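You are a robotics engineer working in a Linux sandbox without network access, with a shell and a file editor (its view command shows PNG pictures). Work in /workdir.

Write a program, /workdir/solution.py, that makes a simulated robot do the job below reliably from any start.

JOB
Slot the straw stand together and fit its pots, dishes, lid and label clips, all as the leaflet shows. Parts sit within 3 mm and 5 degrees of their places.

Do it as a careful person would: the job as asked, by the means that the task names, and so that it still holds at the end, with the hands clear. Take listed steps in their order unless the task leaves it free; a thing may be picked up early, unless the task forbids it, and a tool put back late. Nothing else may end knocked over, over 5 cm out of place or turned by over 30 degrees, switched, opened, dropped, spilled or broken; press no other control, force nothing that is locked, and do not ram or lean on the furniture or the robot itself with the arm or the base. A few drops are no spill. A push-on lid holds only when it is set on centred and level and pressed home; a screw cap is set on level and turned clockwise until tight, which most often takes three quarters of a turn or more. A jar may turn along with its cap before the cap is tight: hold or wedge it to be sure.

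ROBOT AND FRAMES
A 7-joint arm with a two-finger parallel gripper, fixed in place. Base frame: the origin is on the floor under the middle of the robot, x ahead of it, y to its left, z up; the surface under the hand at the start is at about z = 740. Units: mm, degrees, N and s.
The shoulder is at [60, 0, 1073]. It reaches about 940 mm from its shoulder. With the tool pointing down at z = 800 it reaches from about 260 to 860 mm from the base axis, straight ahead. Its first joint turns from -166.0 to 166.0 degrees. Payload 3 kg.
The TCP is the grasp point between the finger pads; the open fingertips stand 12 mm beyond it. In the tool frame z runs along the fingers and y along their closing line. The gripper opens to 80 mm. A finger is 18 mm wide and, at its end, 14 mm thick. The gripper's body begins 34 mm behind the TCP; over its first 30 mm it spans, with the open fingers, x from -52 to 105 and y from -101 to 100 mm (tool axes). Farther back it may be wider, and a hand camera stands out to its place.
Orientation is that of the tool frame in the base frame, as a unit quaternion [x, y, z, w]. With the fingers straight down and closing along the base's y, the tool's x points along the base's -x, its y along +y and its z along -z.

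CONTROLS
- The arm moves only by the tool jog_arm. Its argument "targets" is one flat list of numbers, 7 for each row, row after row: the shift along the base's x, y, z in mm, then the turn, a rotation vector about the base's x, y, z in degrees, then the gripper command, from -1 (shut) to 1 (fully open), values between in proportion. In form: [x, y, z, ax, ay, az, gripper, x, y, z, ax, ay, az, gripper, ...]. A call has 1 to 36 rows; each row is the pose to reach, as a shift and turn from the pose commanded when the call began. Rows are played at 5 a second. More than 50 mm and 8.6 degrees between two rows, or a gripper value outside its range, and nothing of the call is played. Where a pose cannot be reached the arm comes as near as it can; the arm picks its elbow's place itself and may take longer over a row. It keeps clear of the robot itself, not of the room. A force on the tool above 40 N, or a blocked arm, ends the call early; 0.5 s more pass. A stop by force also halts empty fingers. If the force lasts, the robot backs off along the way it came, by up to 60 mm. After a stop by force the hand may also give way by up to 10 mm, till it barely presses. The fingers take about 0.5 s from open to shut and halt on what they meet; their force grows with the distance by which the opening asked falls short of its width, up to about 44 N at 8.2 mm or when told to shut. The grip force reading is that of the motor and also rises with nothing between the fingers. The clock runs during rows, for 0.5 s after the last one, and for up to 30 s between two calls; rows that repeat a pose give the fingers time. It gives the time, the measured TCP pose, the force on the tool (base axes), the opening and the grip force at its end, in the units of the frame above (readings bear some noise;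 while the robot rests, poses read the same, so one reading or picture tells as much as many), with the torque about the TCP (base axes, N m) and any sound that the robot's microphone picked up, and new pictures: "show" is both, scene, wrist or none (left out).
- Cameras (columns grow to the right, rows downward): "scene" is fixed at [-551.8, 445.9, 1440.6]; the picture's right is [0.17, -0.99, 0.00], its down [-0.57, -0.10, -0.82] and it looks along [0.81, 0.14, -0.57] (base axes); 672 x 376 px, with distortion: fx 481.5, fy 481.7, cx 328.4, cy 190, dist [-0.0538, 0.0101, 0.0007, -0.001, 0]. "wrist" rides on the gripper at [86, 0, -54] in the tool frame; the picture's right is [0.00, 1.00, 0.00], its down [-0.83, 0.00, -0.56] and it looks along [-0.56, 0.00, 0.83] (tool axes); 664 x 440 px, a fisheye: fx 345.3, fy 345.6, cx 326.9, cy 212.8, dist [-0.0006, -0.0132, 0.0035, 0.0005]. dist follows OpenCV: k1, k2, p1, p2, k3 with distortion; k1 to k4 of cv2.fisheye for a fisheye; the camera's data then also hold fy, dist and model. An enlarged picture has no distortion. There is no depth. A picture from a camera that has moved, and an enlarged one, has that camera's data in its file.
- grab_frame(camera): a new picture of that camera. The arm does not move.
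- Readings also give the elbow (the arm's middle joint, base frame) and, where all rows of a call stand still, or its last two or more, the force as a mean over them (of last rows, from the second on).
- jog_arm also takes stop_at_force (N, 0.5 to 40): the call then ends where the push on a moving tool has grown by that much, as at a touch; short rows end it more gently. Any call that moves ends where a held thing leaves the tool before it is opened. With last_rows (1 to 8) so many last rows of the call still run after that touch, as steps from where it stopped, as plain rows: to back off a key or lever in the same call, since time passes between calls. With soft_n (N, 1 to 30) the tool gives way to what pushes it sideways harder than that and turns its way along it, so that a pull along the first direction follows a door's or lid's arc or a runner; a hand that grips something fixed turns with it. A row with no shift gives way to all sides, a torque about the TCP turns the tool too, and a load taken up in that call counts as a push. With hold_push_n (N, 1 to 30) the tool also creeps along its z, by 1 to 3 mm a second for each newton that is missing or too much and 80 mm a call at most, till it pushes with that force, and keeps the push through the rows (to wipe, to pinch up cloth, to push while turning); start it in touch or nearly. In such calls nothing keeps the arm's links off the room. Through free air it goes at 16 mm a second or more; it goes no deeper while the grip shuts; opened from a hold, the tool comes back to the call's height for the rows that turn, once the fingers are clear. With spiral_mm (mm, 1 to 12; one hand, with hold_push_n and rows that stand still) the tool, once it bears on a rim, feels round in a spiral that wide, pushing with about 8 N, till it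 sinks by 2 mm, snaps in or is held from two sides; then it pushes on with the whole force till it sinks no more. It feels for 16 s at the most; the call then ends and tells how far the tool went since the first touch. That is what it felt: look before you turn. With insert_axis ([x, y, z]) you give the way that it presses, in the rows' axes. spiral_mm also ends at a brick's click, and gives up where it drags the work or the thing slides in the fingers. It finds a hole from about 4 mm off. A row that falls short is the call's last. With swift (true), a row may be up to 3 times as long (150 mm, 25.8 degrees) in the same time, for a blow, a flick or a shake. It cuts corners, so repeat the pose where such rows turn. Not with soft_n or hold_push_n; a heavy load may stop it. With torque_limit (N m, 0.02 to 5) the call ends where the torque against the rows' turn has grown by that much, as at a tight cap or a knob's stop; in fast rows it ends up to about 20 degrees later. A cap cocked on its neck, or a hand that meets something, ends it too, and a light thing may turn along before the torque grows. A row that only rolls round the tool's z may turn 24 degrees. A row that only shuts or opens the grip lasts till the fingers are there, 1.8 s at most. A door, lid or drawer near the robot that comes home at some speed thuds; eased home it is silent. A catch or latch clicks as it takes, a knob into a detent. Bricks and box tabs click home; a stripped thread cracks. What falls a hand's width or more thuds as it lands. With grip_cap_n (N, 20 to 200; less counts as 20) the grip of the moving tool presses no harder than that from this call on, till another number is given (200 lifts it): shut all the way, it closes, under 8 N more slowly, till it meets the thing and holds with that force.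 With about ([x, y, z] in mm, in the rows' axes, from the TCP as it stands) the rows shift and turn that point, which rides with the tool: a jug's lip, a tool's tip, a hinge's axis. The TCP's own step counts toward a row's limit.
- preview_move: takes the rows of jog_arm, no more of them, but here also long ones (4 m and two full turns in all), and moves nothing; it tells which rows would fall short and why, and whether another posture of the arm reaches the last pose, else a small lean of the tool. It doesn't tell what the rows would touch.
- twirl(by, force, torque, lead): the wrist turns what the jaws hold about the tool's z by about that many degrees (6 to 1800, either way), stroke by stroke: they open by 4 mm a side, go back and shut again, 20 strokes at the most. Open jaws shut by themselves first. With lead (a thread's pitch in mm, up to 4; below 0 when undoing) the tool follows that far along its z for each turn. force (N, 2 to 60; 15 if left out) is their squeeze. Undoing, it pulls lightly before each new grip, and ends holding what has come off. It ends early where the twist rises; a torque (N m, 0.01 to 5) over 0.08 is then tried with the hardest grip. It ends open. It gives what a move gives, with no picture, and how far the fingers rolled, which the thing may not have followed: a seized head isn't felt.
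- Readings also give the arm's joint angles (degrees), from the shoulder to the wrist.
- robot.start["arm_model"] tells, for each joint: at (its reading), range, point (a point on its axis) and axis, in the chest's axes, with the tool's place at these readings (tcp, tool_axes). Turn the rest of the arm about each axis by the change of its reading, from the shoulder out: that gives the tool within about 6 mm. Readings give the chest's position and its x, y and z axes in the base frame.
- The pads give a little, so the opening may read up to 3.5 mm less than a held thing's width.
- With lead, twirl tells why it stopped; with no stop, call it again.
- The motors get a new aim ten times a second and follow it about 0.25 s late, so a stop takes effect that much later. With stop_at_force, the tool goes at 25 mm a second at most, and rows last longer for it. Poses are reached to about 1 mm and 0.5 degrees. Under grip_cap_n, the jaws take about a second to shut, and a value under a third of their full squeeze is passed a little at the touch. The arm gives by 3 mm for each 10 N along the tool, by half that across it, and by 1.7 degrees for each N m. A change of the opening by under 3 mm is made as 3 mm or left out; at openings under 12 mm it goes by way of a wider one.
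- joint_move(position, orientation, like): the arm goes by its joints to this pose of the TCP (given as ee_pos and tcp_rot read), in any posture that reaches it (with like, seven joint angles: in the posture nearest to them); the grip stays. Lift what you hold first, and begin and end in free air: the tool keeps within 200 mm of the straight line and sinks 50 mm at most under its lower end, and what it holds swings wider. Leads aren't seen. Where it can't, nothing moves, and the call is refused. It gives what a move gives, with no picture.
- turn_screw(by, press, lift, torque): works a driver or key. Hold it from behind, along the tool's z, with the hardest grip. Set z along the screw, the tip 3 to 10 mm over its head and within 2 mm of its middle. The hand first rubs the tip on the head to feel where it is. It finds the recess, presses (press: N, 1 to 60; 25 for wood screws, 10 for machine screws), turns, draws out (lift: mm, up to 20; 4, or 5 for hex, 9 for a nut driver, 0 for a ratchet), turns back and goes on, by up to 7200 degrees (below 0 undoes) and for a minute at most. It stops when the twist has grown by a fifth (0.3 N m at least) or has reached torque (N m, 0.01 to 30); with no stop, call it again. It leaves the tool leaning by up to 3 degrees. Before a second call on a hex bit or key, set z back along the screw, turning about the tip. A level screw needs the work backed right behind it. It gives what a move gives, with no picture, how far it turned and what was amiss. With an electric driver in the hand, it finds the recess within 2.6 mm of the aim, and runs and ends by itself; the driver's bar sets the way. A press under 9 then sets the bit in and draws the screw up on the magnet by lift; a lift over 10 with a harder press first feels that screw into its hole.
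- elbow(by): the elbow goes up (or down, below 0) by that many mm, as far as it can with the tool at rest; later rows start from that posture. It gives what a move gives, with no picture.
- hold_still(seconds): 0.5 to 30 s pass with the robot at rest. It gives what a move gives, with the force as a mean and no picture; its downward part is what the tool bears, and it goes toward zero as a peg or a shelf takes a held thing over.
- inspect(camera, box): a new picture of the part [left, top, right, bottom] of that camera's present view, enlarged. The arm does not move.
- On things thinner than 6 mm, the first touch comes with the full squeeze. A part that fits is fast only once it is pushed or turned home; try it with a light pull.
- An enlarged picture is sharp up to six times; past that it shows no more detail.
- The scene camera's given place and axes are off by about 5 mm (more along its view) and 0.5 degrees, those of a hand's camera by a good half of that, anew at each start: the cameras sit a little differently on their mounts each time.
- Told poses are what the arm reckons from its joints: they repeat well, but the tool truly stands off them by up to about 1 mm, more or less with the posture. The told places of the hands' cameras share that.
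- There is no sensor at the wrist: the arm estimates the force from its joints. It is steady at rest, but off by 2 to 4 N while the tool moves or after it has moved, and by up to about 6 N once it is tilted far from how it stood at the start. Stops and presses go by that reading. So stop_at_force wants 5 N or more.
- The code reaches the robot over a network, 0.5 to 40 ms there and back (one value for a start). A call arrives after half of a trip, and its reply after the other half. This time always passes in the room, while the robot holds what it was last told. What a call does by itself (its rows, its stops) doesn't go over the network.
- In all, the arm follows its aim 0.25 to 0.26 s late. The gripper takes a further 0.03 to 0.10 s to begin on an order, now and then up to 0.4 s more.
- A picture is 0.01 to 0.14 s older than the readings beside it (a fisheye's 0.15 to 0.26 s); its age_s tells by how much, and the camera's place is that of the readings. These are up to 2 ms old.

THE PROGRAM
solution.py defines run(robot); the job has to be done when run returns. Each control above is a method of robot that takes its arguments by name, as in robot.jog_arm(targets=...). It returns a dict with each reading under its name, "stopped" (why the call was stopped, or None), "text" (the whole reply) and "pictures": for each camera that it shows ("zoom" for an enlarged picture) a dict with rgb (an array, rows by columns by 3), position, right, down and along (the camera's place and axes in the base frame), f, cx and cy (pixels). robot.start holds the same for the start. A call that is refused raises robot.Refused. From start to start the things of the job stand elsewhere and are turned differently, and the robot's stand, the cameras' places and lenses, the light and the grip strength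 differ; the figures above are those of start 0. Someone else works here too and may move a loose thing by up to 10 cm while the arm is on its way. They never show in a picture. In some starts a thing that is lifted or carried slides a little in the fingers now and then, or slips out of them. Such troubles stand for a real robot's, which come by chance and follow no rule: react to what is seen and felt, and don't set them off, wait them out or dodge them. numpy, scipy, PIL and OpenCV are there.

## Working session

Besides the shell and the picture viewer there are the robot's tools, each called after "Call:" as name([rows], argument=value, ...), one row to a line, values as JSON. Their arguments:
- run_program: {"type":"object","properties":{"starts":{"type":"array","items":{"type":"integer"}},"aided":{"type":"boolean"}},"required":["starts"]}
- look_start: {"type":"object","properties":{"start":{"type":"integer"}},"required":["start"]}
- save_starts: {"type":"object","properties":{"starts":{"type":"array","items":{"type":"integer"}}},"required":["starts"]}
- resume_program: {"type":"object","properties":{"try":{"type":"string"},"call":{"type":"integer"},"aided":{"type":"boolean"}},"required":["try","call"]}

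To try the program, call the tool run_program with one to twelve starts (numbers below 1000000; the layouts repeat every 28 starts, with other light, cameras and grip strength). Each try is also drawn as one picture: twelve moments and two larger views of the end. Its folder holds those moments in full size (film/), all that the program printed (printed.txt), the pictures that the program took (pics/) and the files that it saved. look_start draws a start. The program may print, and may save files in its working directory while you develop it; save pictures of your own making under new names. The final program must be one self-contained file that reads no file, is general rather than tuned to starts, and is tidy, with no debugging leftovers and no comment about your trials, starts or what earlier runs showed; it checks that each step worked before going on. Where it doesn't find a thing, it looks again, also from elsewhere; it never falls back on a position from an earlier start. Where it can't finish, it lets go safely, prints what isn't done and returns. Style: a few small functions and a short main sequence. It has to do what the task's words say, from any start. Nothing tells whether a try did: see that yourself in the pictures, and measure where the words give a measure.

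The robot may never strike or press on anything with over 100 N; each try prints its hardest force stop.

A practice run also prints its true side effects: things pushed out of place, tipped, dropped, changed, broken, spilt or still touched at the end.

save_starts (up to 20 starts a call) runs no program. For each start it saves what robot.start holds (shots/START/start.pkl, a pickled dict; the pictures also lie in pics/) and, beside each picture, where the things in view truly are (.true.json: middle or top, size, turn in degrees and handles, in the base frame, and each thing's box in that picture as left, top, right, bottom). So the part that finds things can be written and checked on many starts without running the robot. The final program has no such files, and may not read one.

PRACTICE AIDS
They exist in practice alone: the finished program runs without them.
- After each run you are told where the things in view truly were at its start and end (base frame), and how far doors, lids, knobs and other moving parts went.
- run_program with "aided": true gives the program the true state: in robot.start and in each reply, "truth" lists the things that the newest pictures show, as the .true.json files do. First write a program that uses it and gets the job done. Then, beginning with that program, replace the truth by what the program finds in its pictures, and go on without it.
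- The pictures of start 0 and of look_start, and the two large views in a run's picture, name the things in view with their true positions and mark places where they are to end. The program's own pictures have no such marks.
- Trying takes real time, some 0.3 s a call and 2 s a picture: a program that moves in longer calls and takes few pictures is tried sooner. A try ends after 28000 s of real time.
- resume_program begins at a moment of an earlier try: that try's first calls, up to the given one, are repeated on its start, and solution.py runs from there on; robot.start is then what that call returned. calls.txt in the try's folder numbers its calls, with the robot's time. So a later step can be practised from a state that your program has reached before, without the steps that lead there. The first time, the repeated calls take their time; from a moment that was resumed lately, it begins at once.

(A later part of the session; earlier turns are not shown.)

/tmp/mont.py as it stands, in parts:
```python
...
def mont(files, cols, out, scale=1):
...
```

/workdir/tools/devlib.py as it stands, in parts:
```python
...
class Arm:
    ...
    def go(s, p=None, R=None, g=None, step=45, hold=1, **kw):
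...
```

View /workdir/pics/m1.png

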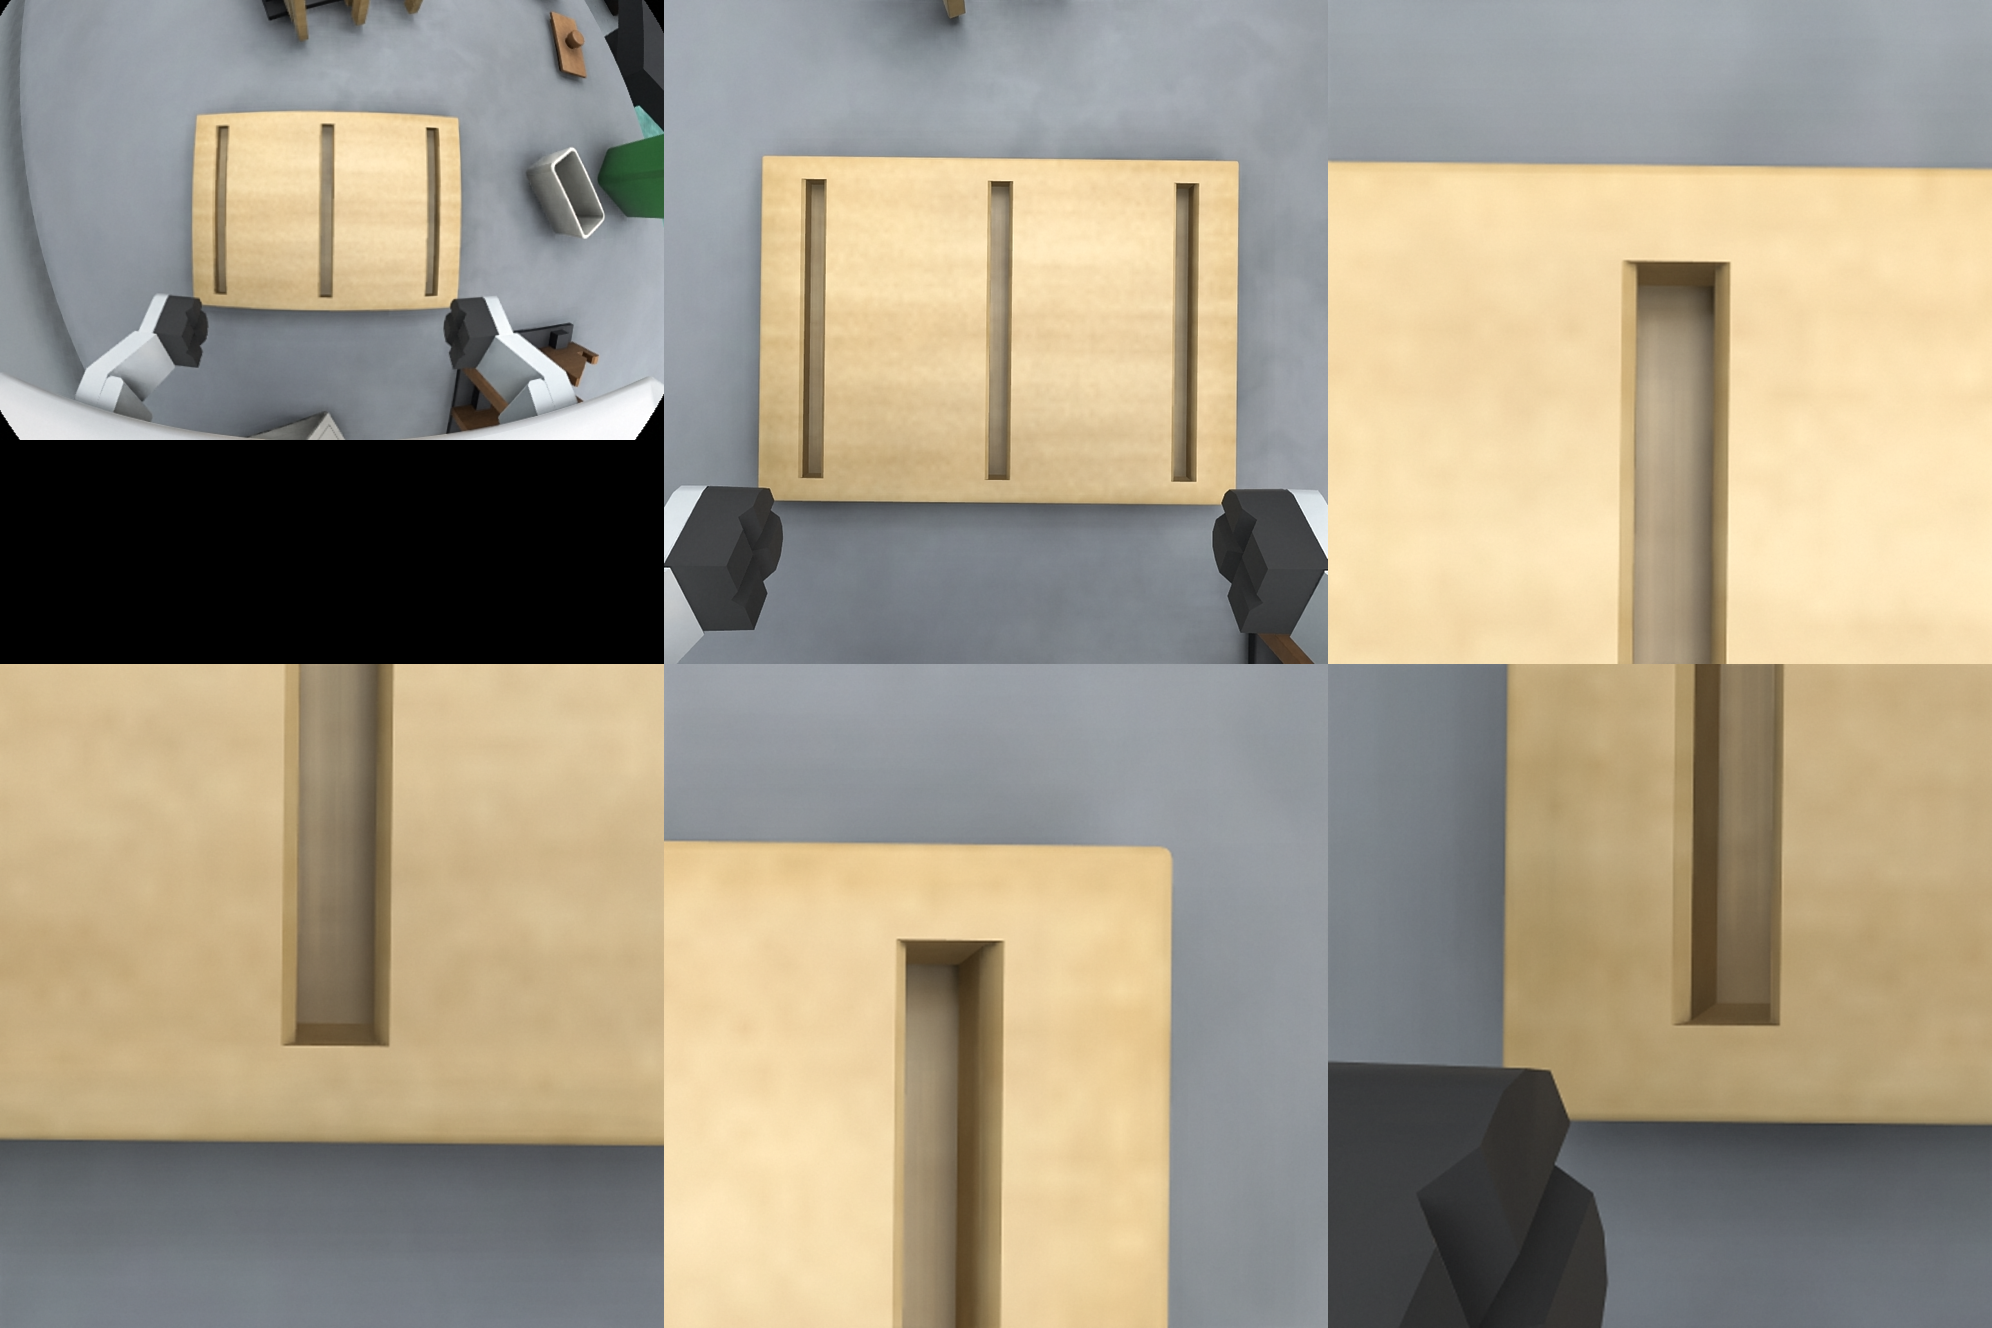

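View /workdir/pics/m2.png

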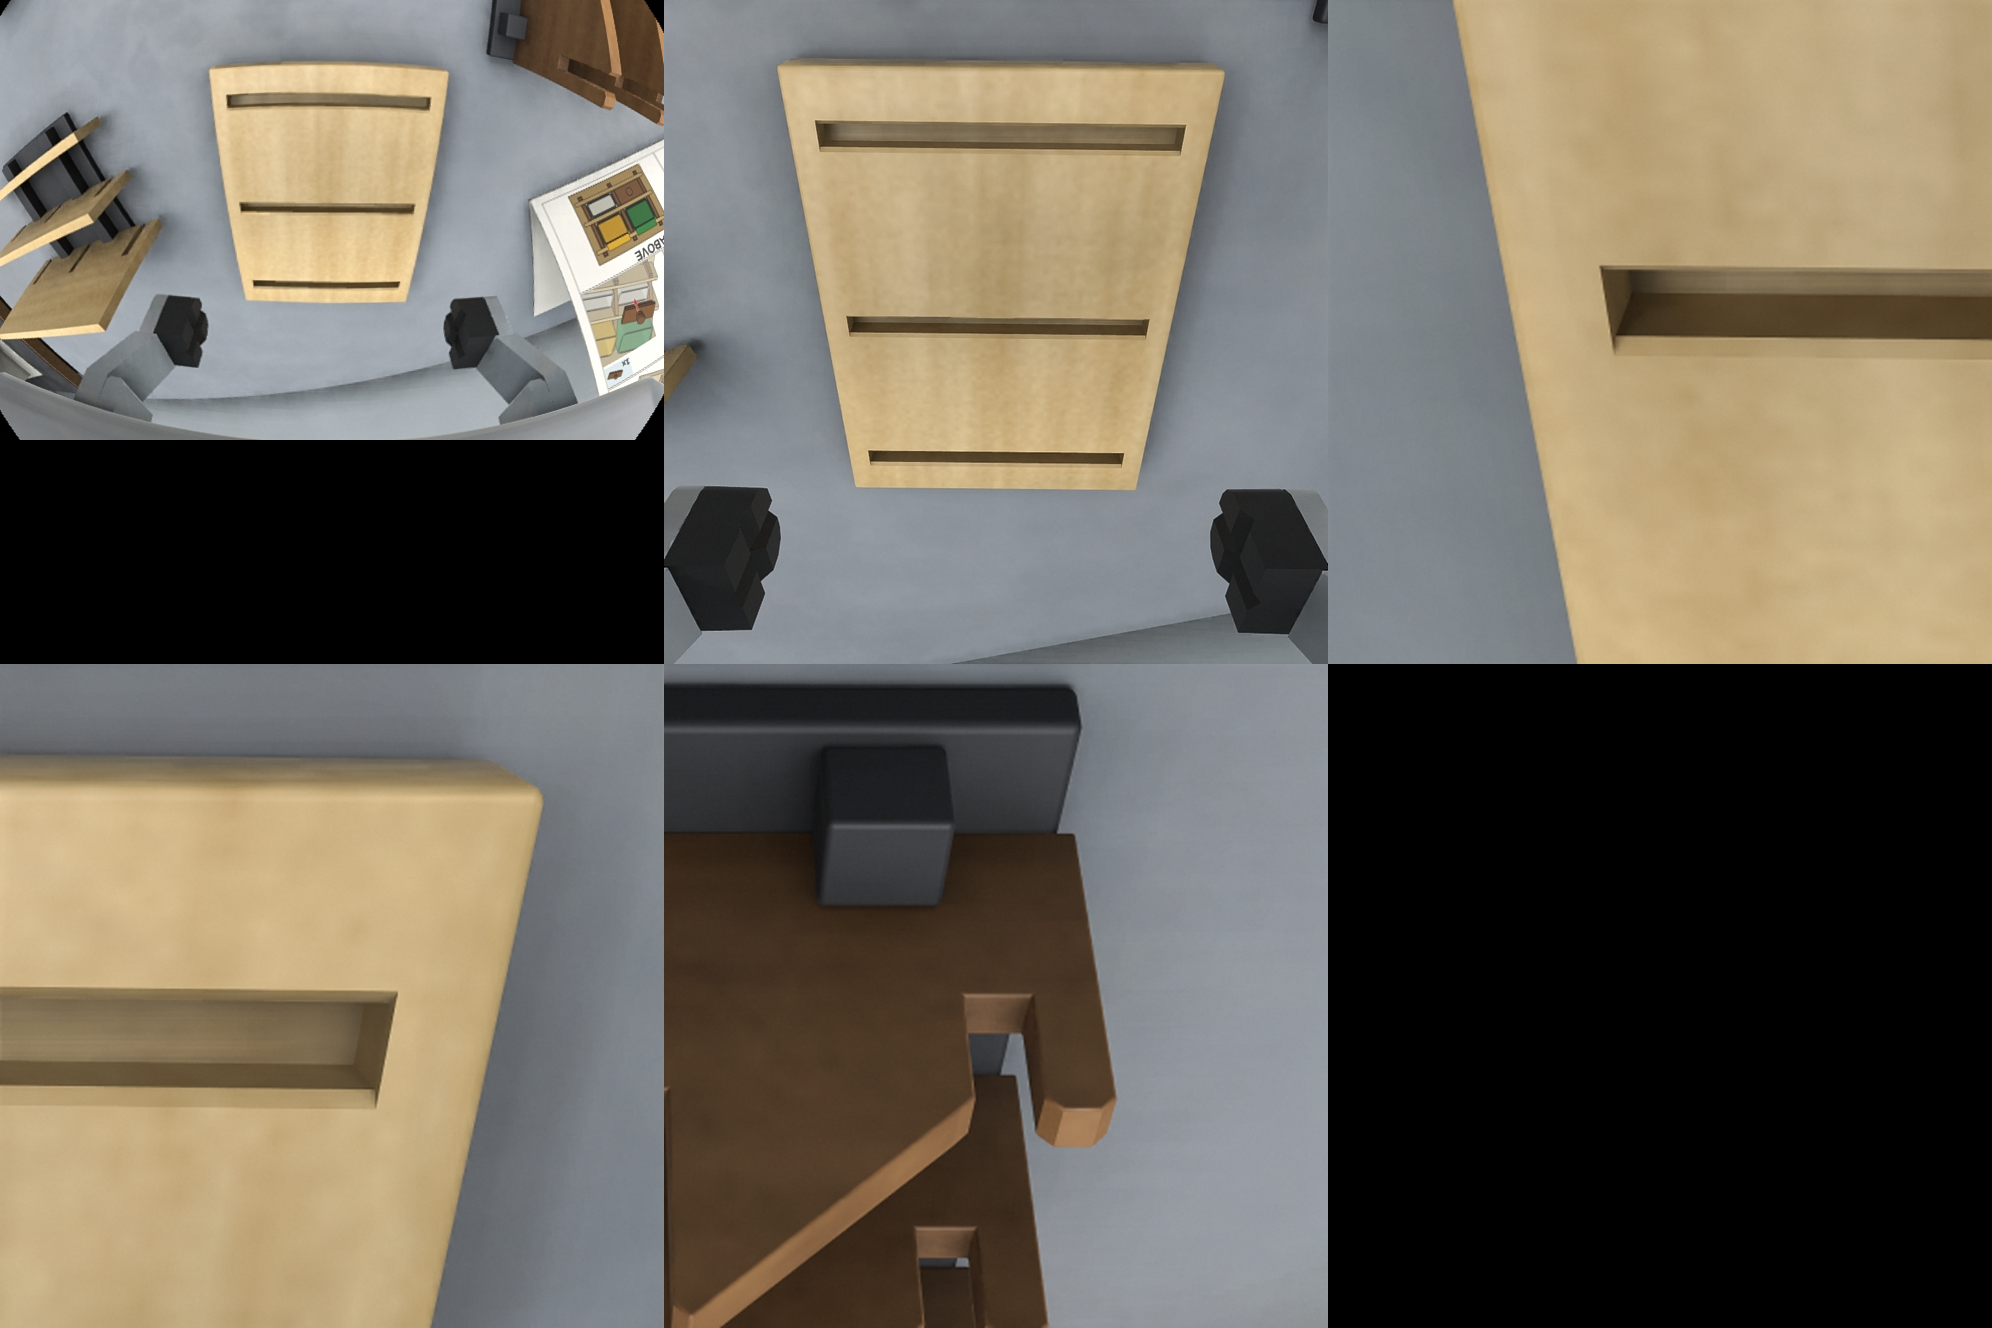

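```bash
cd /workdir; P=runs/004_start0/pics; ls $P/*.png | xargs -n1 basename | tr '\n' ' '; head -12 runs/004_start0/calls.txt | cut -c1-200; cat $P/005_zoom.json; python3 - <<'EOF'
import glob,sys
sys.path.insert(0,'tools'); from mont import mont
f=sorted(glob.glob('runs/004_start0/pics/*.png'))[2:]
mont([f[i-1] for i in (12,13,14,15,17,18)],3,'pics/m1.png',0.8)
mont([f[i-1] for i in (20,21,22,24,26,19)],3,'pics/m2.png',0.8)
mont([f[i-1] for i in range(28,57,2)],5,'pics/m3.png',0.6)
EOF
```

```text
000_scene.png 000_wrist.png 003_wrist.png 005_zoom.png 006_zoom.png 007_zoom.png 008_zoom.png 009_zoom.png 012_wrist.png 014_zoom.png 015_zoom.png 016_zoom.png 019_wrist.png 021_zoom.png 022_zoom.png 023_zoom.png 024_zoom.png 027_wrist.png 029_zoom.png 030_zoom.png 033_wrist.png 035_zoom.png 036_zoom.png 037_zoom.png 040_wrist.png 042_zoom.png 045_wrist.png 047_zoom.png 050_wrist.png 052_zoom.png 055_wrist.png 057_zoom.png 060_wrist.png 062_zoom.png 065_wrist.png 067_zoom.png 070_wrist.png 072_zoom.png 075_wrist.png 076_zoom.png 080_wrist.png 081_zoom.png 085_wrist.png 086_zoom.png 089_wrist.png 091_zoom.png 095_wrist.png 096_zoom.png 100_wrist.png 101_zoom.png 104_wrist.png 106_zoom.png 109_wrist.png 110_zoom.png 114_wrist.png 115_zoom.png 119_wrist.png 120_zoom.png 1 0.9 s jog_arm
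2 4.7 s jog_arm
3 6.0 s jog_arm
4 6.0 s inspect
5 6.0 s inspect
6 6.1 s inspect
7 6.1 s inspect
8 6.1 s inspect
9 7.3 s jog_arm
10 10.4 s jog_arm
11 11.7 s jog_arm
12 11.7 s inspect
{"position": [457.4, 561.1, 1017.9], "right": [-0.906, -0.4232, 0.0037], "down": [-0.4233, 0.906, -0.0037], "along": [-0.0018, -0.0049, -1.0], "f": 581.7, "cx": 335.1, "cy": 333.5, "age_s": 0.198}
```

View /workdir/pics/m1.png

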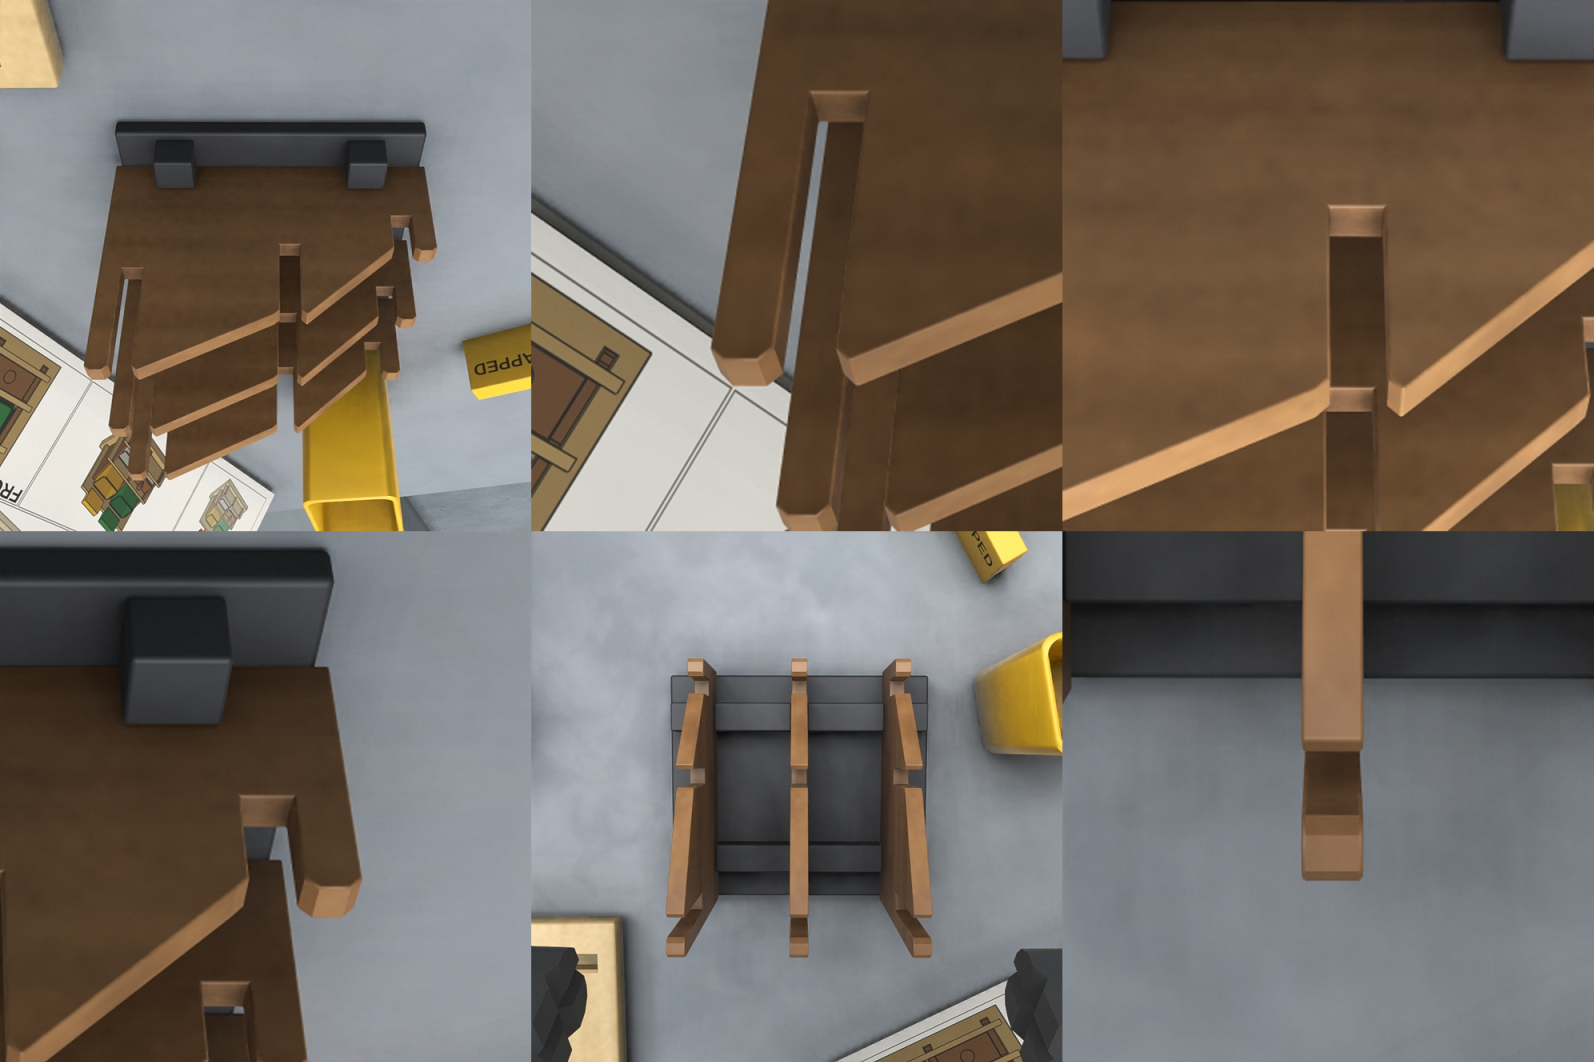

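View /workdir/pics/m2.png

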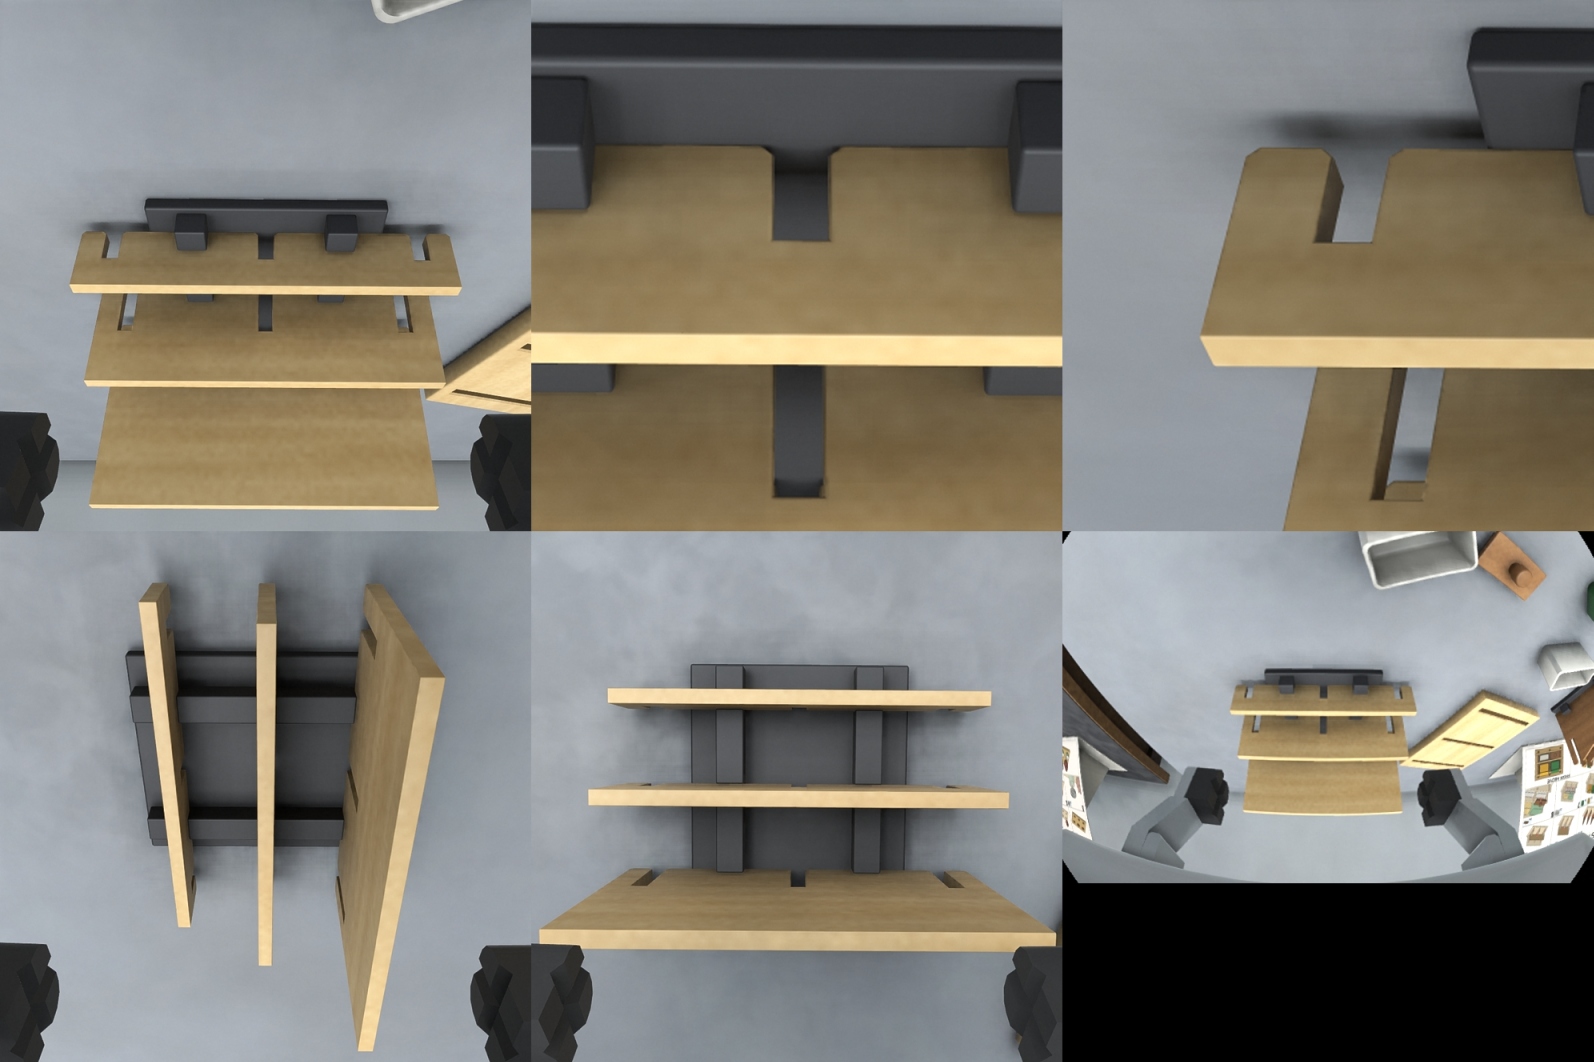

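View /workdir/pics/m3.png

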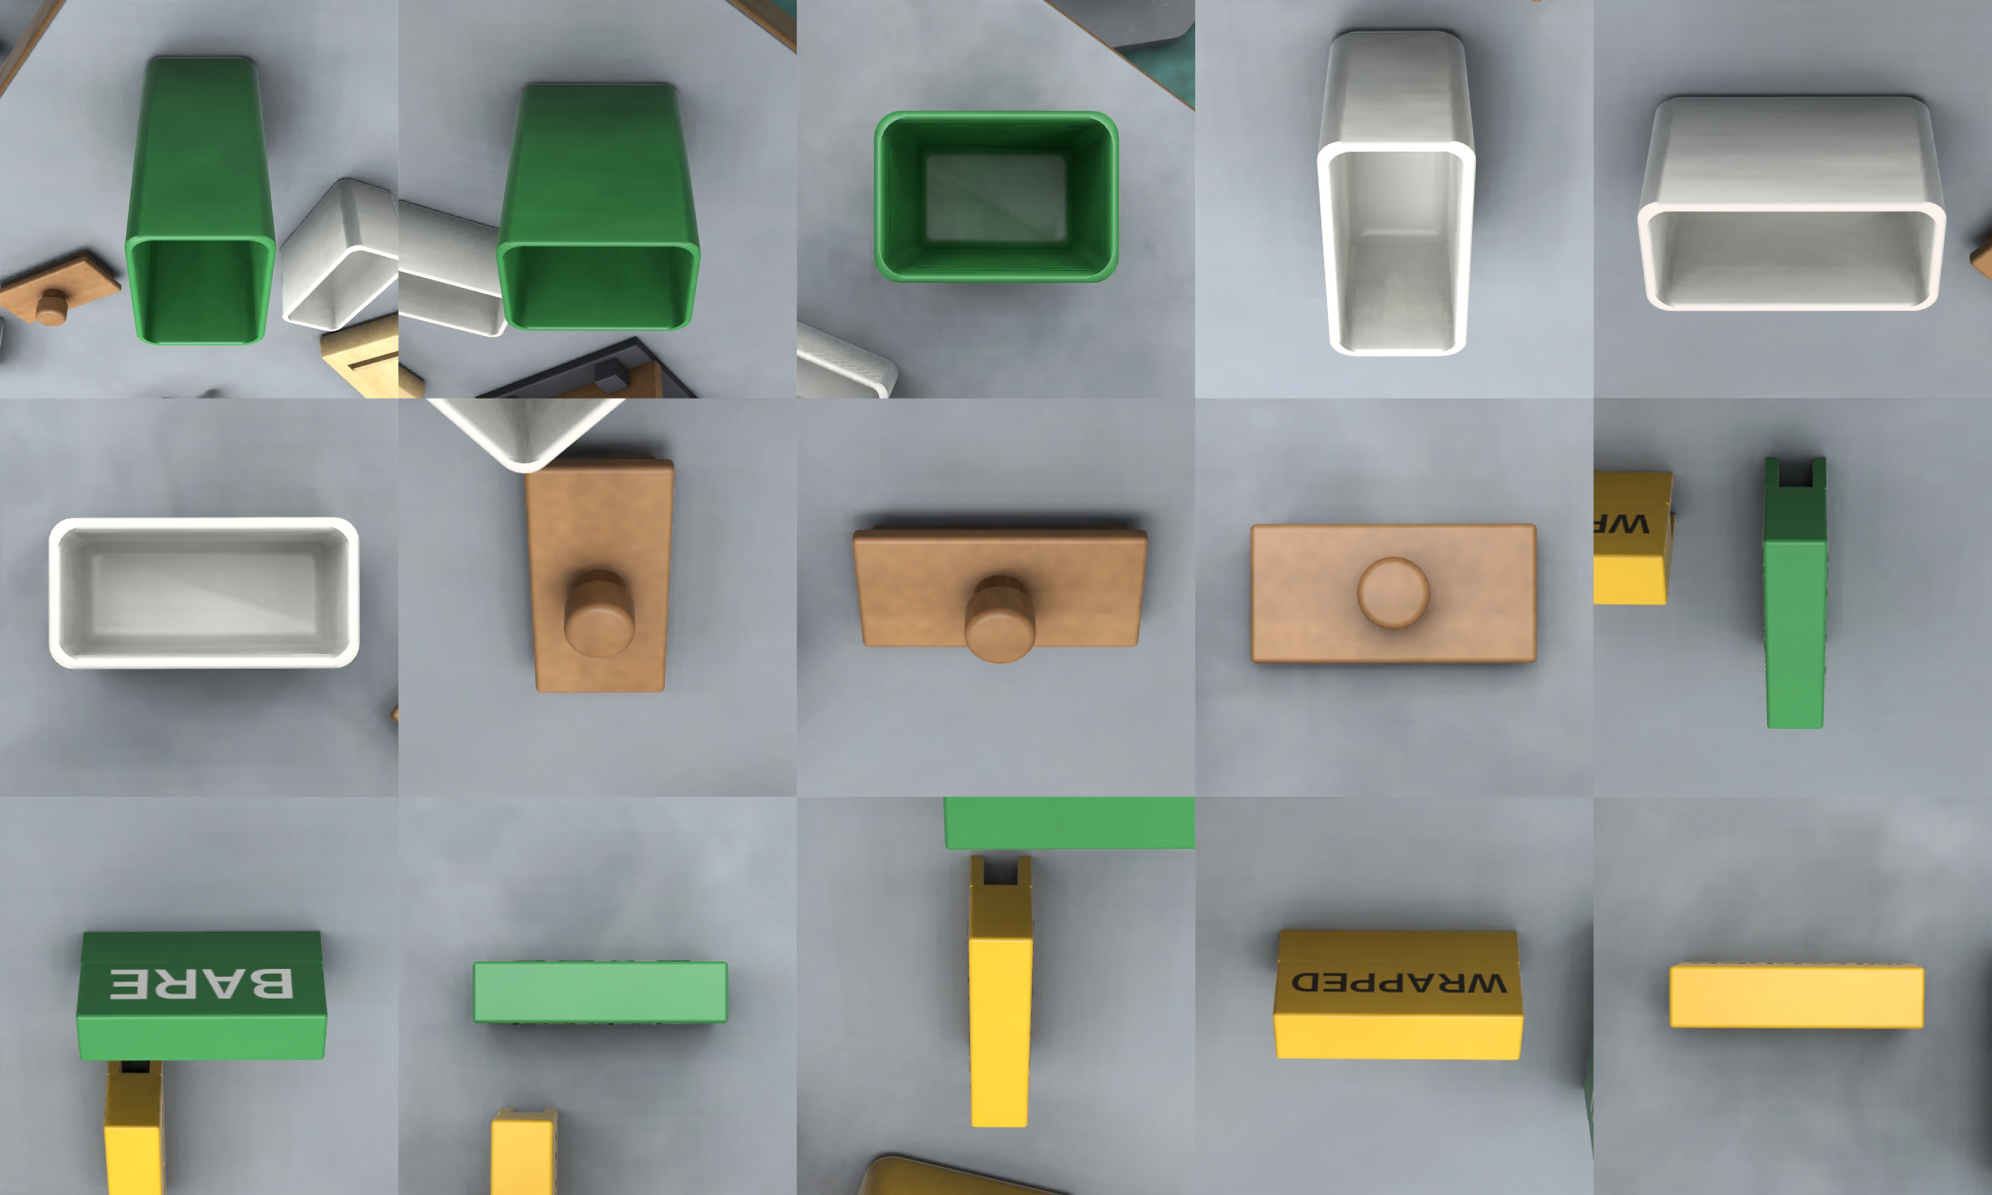

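```bash
cd /workdir; cat > tools/rect.py <<'EOF'
import json, cv2, numpy as np
from scipy.spatial.transform import Rotation as Rot
def rz(a): return Rot.from_euler('z', a, degrees=True).as_matrix()
def load(f):
    d=json.load(open(f+'.json')); d['rgb']=cv2.imread(f+'.png')[...,::-1].copy(); return d
def proj(c,P):
    q=(P-np.array(c['position']))@np.array([c['right'],c['down'],c['along']]).T
    return np.stack([c['cx']+c['f']*q[...,0]/q[...,2],c['cy']+c['f']*q[...,1]/q[...,2]],-1)
def rect(c,o,u,v,ur,vr,s=8,grid=10):
    U,V=np.meshgrid(np.arange(ur[0],ur[1],1/s),np.arange(vr[1],vr[0],-1/s))
    P=np.array(o)+U[...,None]*np.array(u)+V[...,None]*np.array(v)
    m=proj(c,P).astype(np.float32)
    im=cv2.remap(c['rgb'],m[...,0],m[...,1],cv2.INTER_CUBIC)[...,::-1].copy()
    im=(255*(im/255.)**0.7).astype(np.uint8)
    if grid:
      for g in np.arange(np.ceil(ur[0]/grid)*grid,ur[1],grid):
        x=int(round((g-ur[0])*s)); im[::4,x:x+1]=(255,255,0); cv2.putText(im,str(int(g)),(x+2,12),0,.4,(0,0,255))
      for g in np.arange(np.ceil(vr[0]/grid)*grid,vr[1],grid):
        y=int(round((vr[1]-g)*s)); im[y:y+1,::4]=(255,255,0); cv2.putText(im,str(int(g)),(2,y-2),0,.4,(0,0,255))
    return im
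EOF
python3 - <<'EOF'
import sys; sys.path.insert(0,'tools')
from rect import *
P='runs/004_start0/pics/'
R=rz(-66); o=np.array([232,604,748.])+R[:,0]*4
cv2.imwrite('pics/m1.png',rect(load(P+'021_zoom'),o,R[:,1],[0,0,1],(-75,75),(-5,108),9))
R=rz(-46); o=np.array([532,290,748.])-R[:,1]*4
a=rect(load(P+'035_zoom'),o,R[:,0],[0,0,1],(-110,110),(-5,45),6)
b=rect(load(P+'035_zoom'),o+R[:,1]*52,R[:,0],[0,0,1],(-110,110),(-5,75),6)
R=rz(-155)
cv2.imwrite('pics/m2.png',np.vstack([a,b]))
EOF
```

```text
(no output)
```

View /workdir/pics/m1.png

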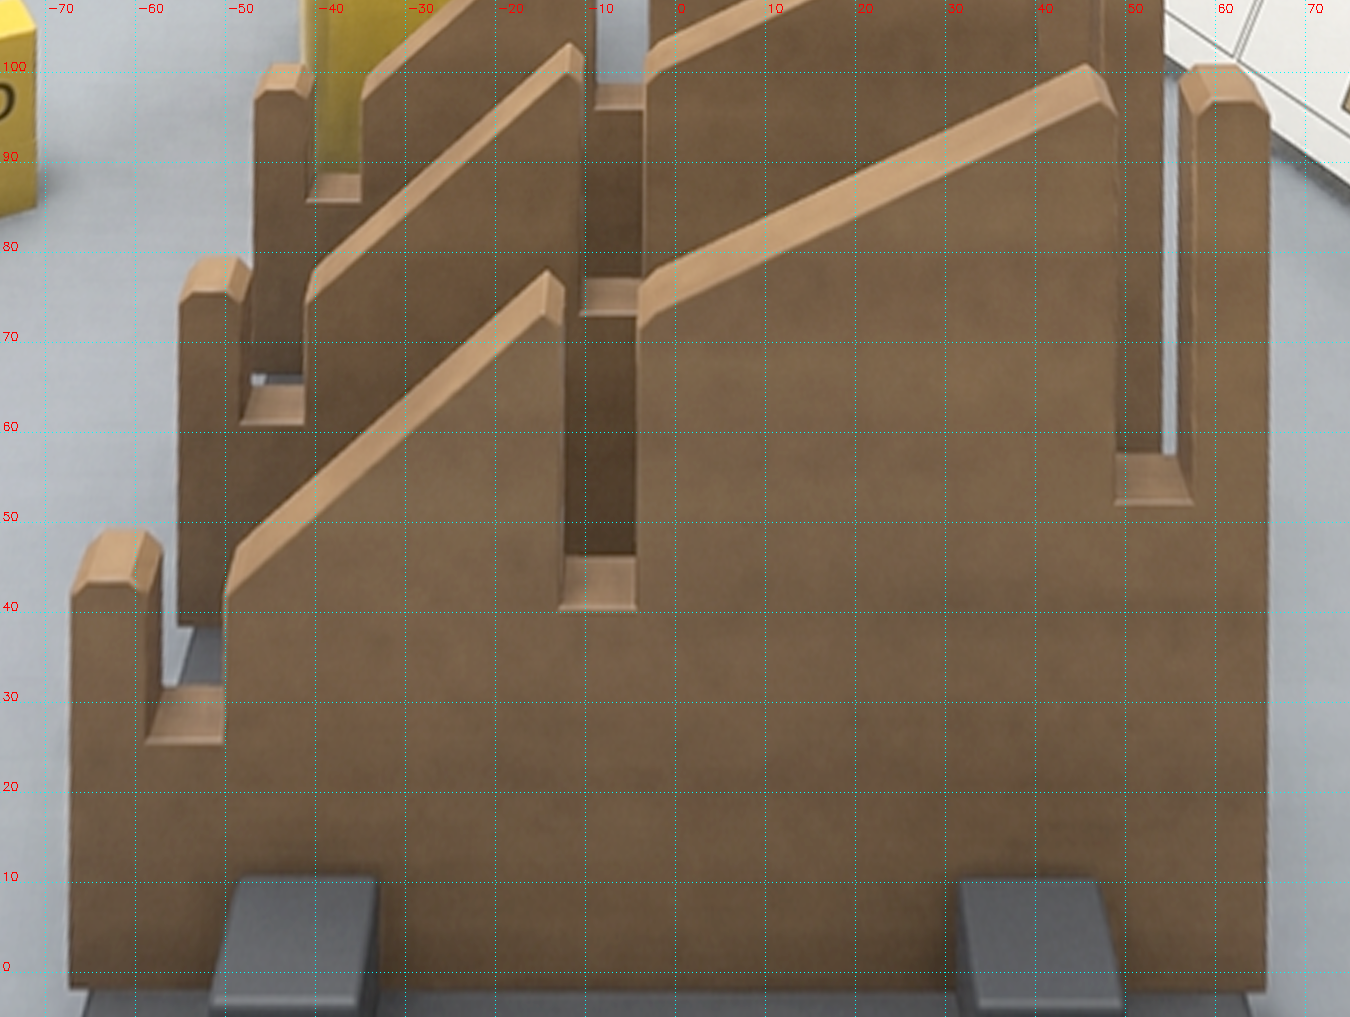

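View /workdir/pics/m2.png

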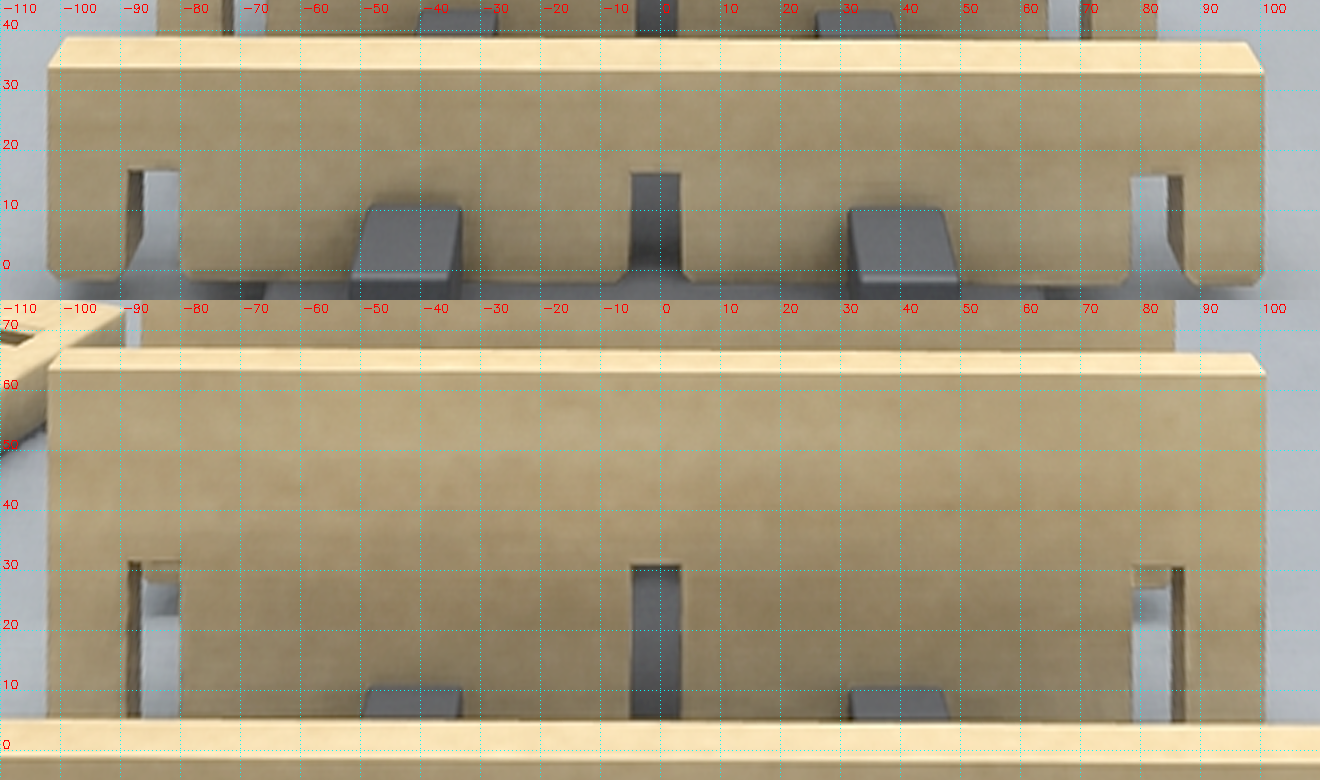

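```bash
cd /workdir; cat > tools/e3.py <<'EOF'
def scene_zoom(robot, P, half):
    c = robot.start['pictures']['scene']
    q = np.array([c['right'], c['down'], c['along']]) @ (np.array(P) - c['position'])
    u, v = c['cx'] + c['f'] * q[0] / q[2], c['cy'] + c['f'] * q[1] / q[2]
    w = c['f'] * half / q[2]
    return robot.inspect(camera='scene', box=[int(u - w * 1.78), int(v - w), int(u + w * 1.78), int(v + w)])
def run(robot):
    a = Arm(robot)
    c = robot.start['pictures']['scene']
    P = np.array([100., 480, 1130])
    d = P + [0, 0, 40] - c['position']; d /= np.linalg.norm(d)
    s = np.cross([0, 0, 1], d); s /= np.linalg.norm(s); u = np.cross(d, s)
    R0 = np.stack([-d, s, -u], 1)
    a.go(P, R0, hold=3); print(a.last['text'])
    scene_zoom(robot, P + [0, 0, 30], 70)
    a.go(g=-1, hold=5); print(a.last['text'])
    scene_zoom(robot, P + [0, 0, 15], 35)
    a.go(P, R0 @ rz(-90), hold=3); print(a.last['text'])
    scene_zoom(robot, P + [0, 0, 50], 80)
    scene_zoom(robot, P + [0, 0, 15], 35)
    scene_zoom(robot, P + [0, 0, 120], 150)
    for g in (-1, -.8, -.5, 0, 1):
        a.go(g=g, hold=5); print(g, a.last['finger_gap'], a.last['grip_force'])
        robot.inspect(camera='wrist', box=[227, 240, 427, 440])
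EOF
cat tools/devlib.py tools/e3.py > solution.py
python3 - <<'EOF'
import json,numpy as np
for s in range(20):
    t=json.load(open(f'shots/{s}/pics/000_scene.true.json'))['things']
    o=[]
    for x in t:
        c=np.array(x['centre'][:2])-[60,0]; r=np.hypot(*c); rad=np.degrees(np.arctan2(c[1],c[0]))
        if r>770 or r<400 or x['name']=='stand base': o.append(f"{x['name']} r{r:.0f} a{(x['yaw']-rad+90)%180-90:.0f}")
    print(s,' | '.join(o))
EOF
```

```text
0 stand base r686 a-30 | sugar dish r367 a-60 | dish lid r374 a62
1 stand base r654 a-85 | cross panel r771 a-82 | sugar dish r814 a49 | yellow straw pot r859 a4
2 stand base r523 a87 | green straw pot r386 a-77 | sugar dish r780 a80 | yellow label clip r790 a-14
3 stand base r676 a12 | tall slotted board r786 a-51
4 stand base r656 a44 | tall slotted board r804 a-82
5 stand base r569 a81 | sugar dish r378 a82
6 stand base r608 a-76 | tall slotted board r807 a-51 | yellow label clip r806 a18
7 stand base r639 a-74 | tall slotted board r782 a-64 | sugar dish r894 a-63
8 stand base r666 a25
9 stand base r783 a-78 | medium slotted board r787 a-37 | tall slotted board r820 a-40 | yellow label clip r782 a-81
10 stand base r672 a-78 | sugar dish r818 a77 | dish lid r794 a-66
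11 stand base r620 a-20 | green straw pot r368 a-71 | dish lid r385 a7
12 stand base r623 a36 | tall slotted board r784 a-73
13 stand base r655 a0
14 stand base r694 a-82 | tall slotted board r772 a-35 | yellow straw pot r823 a84
15 stand base r610 a71 | tall slotted board r779 a-69 | green straw pot r815 a-74 | green label clip r785 a-84 | yellow straw pot r839 a81 | sugar dish r854 a-54
16 stand base r621 a-13
17 stand base r687 a40 | tall slotted board r775 a-65 | yellow straw pot r835 a29 | sugar dish r820 a17 | yellow label clip r795 a51
18 stand base r630 a-64 | tall slotted board r795 a-74 | yellow label clip r779 a11
19 stand base r612 a74 | sugar dish r864 a-11 | green label clip r823 a57 | yellow label clip r782 a88
```

Call:
run_program(starts=[0], aided=true)

```text
start 0: the program crashed; ended at 9 s after 8 calls; force stops 0; side effects: none; picture: runs/005_start0/film.png
truly, at the start (base frame, mm): stand base middle [457.0, 560.0, 749.0], turned -155.0 degrees; cross panel middle [189.0, 699.0, 798.0], turned -66.0 degrees; low slotted board middle [532.0, 290.0, 766.0], turned -46.0 degrees; cross panel middle [211.0, 651.0, 798.0], turned -66.0 degrees; medium slotted board middle [570.0, 326.0, 781.0], turned -46.0 degrees; cross panel middle [232.0, 604.0, 798.0], turned -66.0 degrees; tall slotted board middle [607.0, 362.0, 808.0], turned -46.0 degrees; green straw pot middle [180.0, 395.0, 790.0], turned -9.0 degrees; sugar dish middle [361.0, 210.0, 763.0], turned 155.0 degrees; green label clip middle [-18.0, 641.0, 757.0], turned 144.0 degrees; yellow straw pot middle [108.0, 760.0, 790.0], turned 125.0 degrees; sugar dish middle [270.0, 455.0, 763.0], turned -32.0 degrees; yellow label clip middle [34.0, 680.0, 757.0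], turned -126.0 degrees; dish lid middle [299.0, 288.0, 754.0], turned -68.0 degrees; board rest middle [570.0, 326.0, 751.0], turned -46.0 degrees
truly, at the end (base frame, mm): stand base middle [457.0, 560.0, 749.0], turned -155.0 degrees; cross panel middle [189.0, 699.0, 798.0], turned -66.0 degrees; low slotted board middle [532.0, 290.0, 766.0], turned -46.0 degrees; cross panel middle [211.0, 651.0, 798.0], turned -66.0 degrees; medium slotted board middle [570.0, 326.0, 781.0], turned -46.0 degrees; cross panel middle [232.0, 604.0, 798.0], turned -66.0 degrees; tall slotted board middle [607.0, 362.0, 808.0], turned -46.0 degrees; green straw pot middle [180.0, 395.0, 790.0], turned -9.0 degrees; sugar dish middle [361.0, 210.0, 763.0], turned 155.0 degrees; green label clip middle [-18.0, 641.0, 757.0], turned 144.0 degrees; yellow straw pot middle [108.0, 760.0, 790.0], turned 125.0 degrees; sugar dish middle [270.0, 455.0, 763.0], turned -32.0 degrees; yellow label clip middle [34.0, 680.0, 757.0], turned -126.0 degrees; dish lid middle [299.0, 288.0, 754.0], turned -68.0 degrees; panel rest middle [211.0, 651.0, 751.0], turned 24.0 degrees
time_s: 2.9
ee_pos: [99.9, 479.9, 1129.8]
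tcp_rot: [-0.027, 0.98, -0.004, -0.195]
contact_force: [1.6, -0.8, -1.0]
mean force: [1.04, -0.41, -0.67]
moment: [0.28, -0.04, -0.23]
finger_gap: 79.9
grip_force: 0.1
joint angles: [55.2, -11.0, 20.3, 121.6, 25.8, 77.5, 64.2]
elbow: [45.0, 29.1, 1398.1]
joints allow a turn about the tool's z of: [50.0, -270.0]
chest position: [0.1, -0.1, 1073.0]
chest axes: [[1.0, 0.0, 0.0], [0.0, 1.0, 0.0], [0.0, 0.0, 1.0]]
time_s: 5.1
ee_pos: [99.8, 480.0, 1129.8]
tcp_rot: [-0.027, 0.98, -0.004, -0.195]
contact_force: [1.3, -0.6, -1.0]
mean force: [1.4, -0.71, -0.9]
moment: [0.21, -0.08, -0.23]
finger_gap: 0.0
grip_force: 34.3
joint angles: [55.3, -11.0, 20.4, 121.6, 25.8, 77.4, 64.2]
elbow: [45.0, 29.1, 1398.1]
joints allow a turn about the tool's z of: [50.0, -270.0]
chest position: [0.1, -0.1, 1073.0]
chest axes: [[1.0, 0.0, 0.0], [0.0, 1.0, 0.0], [0.0, 0.0, 1.0]]
time_s: 8.6
ee_pos: [99.7, 480.0, 1130.2]
tcp_rot: [0.712, -0.675, -0.136, 0.14]
contact_force: [0.8, -0.2, -0.4]
mean force: [0.8, -0.23, -0.52]
moment: [0.12, -0.03, -0.07]
finger_gap: 0.0
grip_force: 33.6
joint angles: [60.4, -10.8, 15.6, 121.7, 25.0, 77.0, -25.0]
elbow: [50.0, 26.9, 1397.9]
joints allow a turn about the tool's z of: [140.0, -180.0]
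chest position: [0.1, -0.1, 1073.0]
chest axes: [[1.0, 0.0, 0.0], [0.0, 1.0, 0.0], [0.0, 0.0, 1.0]]
Traceback (most recent call last):
  File "solution.py", line 47, in run
    scene_zoom(robot, P + [0, 0, 120], 150)
    ~~~~~~~~~~^^^^^^^^^^^^^^^^^^^^^^^^^^^^^
  File "solution.py", line 32, in scene_zoom
    return robot.inspect(camera='scene', box=[int(u - w * 1.78), int(v - w), int(u + w * 1.78), int(v + w)])
           ~~~~~~~~~~~~~^^^^^^^^^^^^^^^^^^^^^^^^^^^^^^^^^^^^^^^^^^^^^^^^^^^^^^^^^^^^^^^^^^^^^^^^^^^^^^^^^^^^
Refused: -85 is not a number from 0 to 376
```

```bash
cd /workdir; sed -i 's/100., 480, 1130/150., 520, 980/; s/P + \[0, 0, 120\], 150/P + [0, 0, 90], 130/' tools/e3.py; sed -i 's/int(v - w), /max(0, int(v - w)), /' tools/e3.py; cat tools/devlib.py tools/e3.py > solution.py
```

```text
(no output)
```

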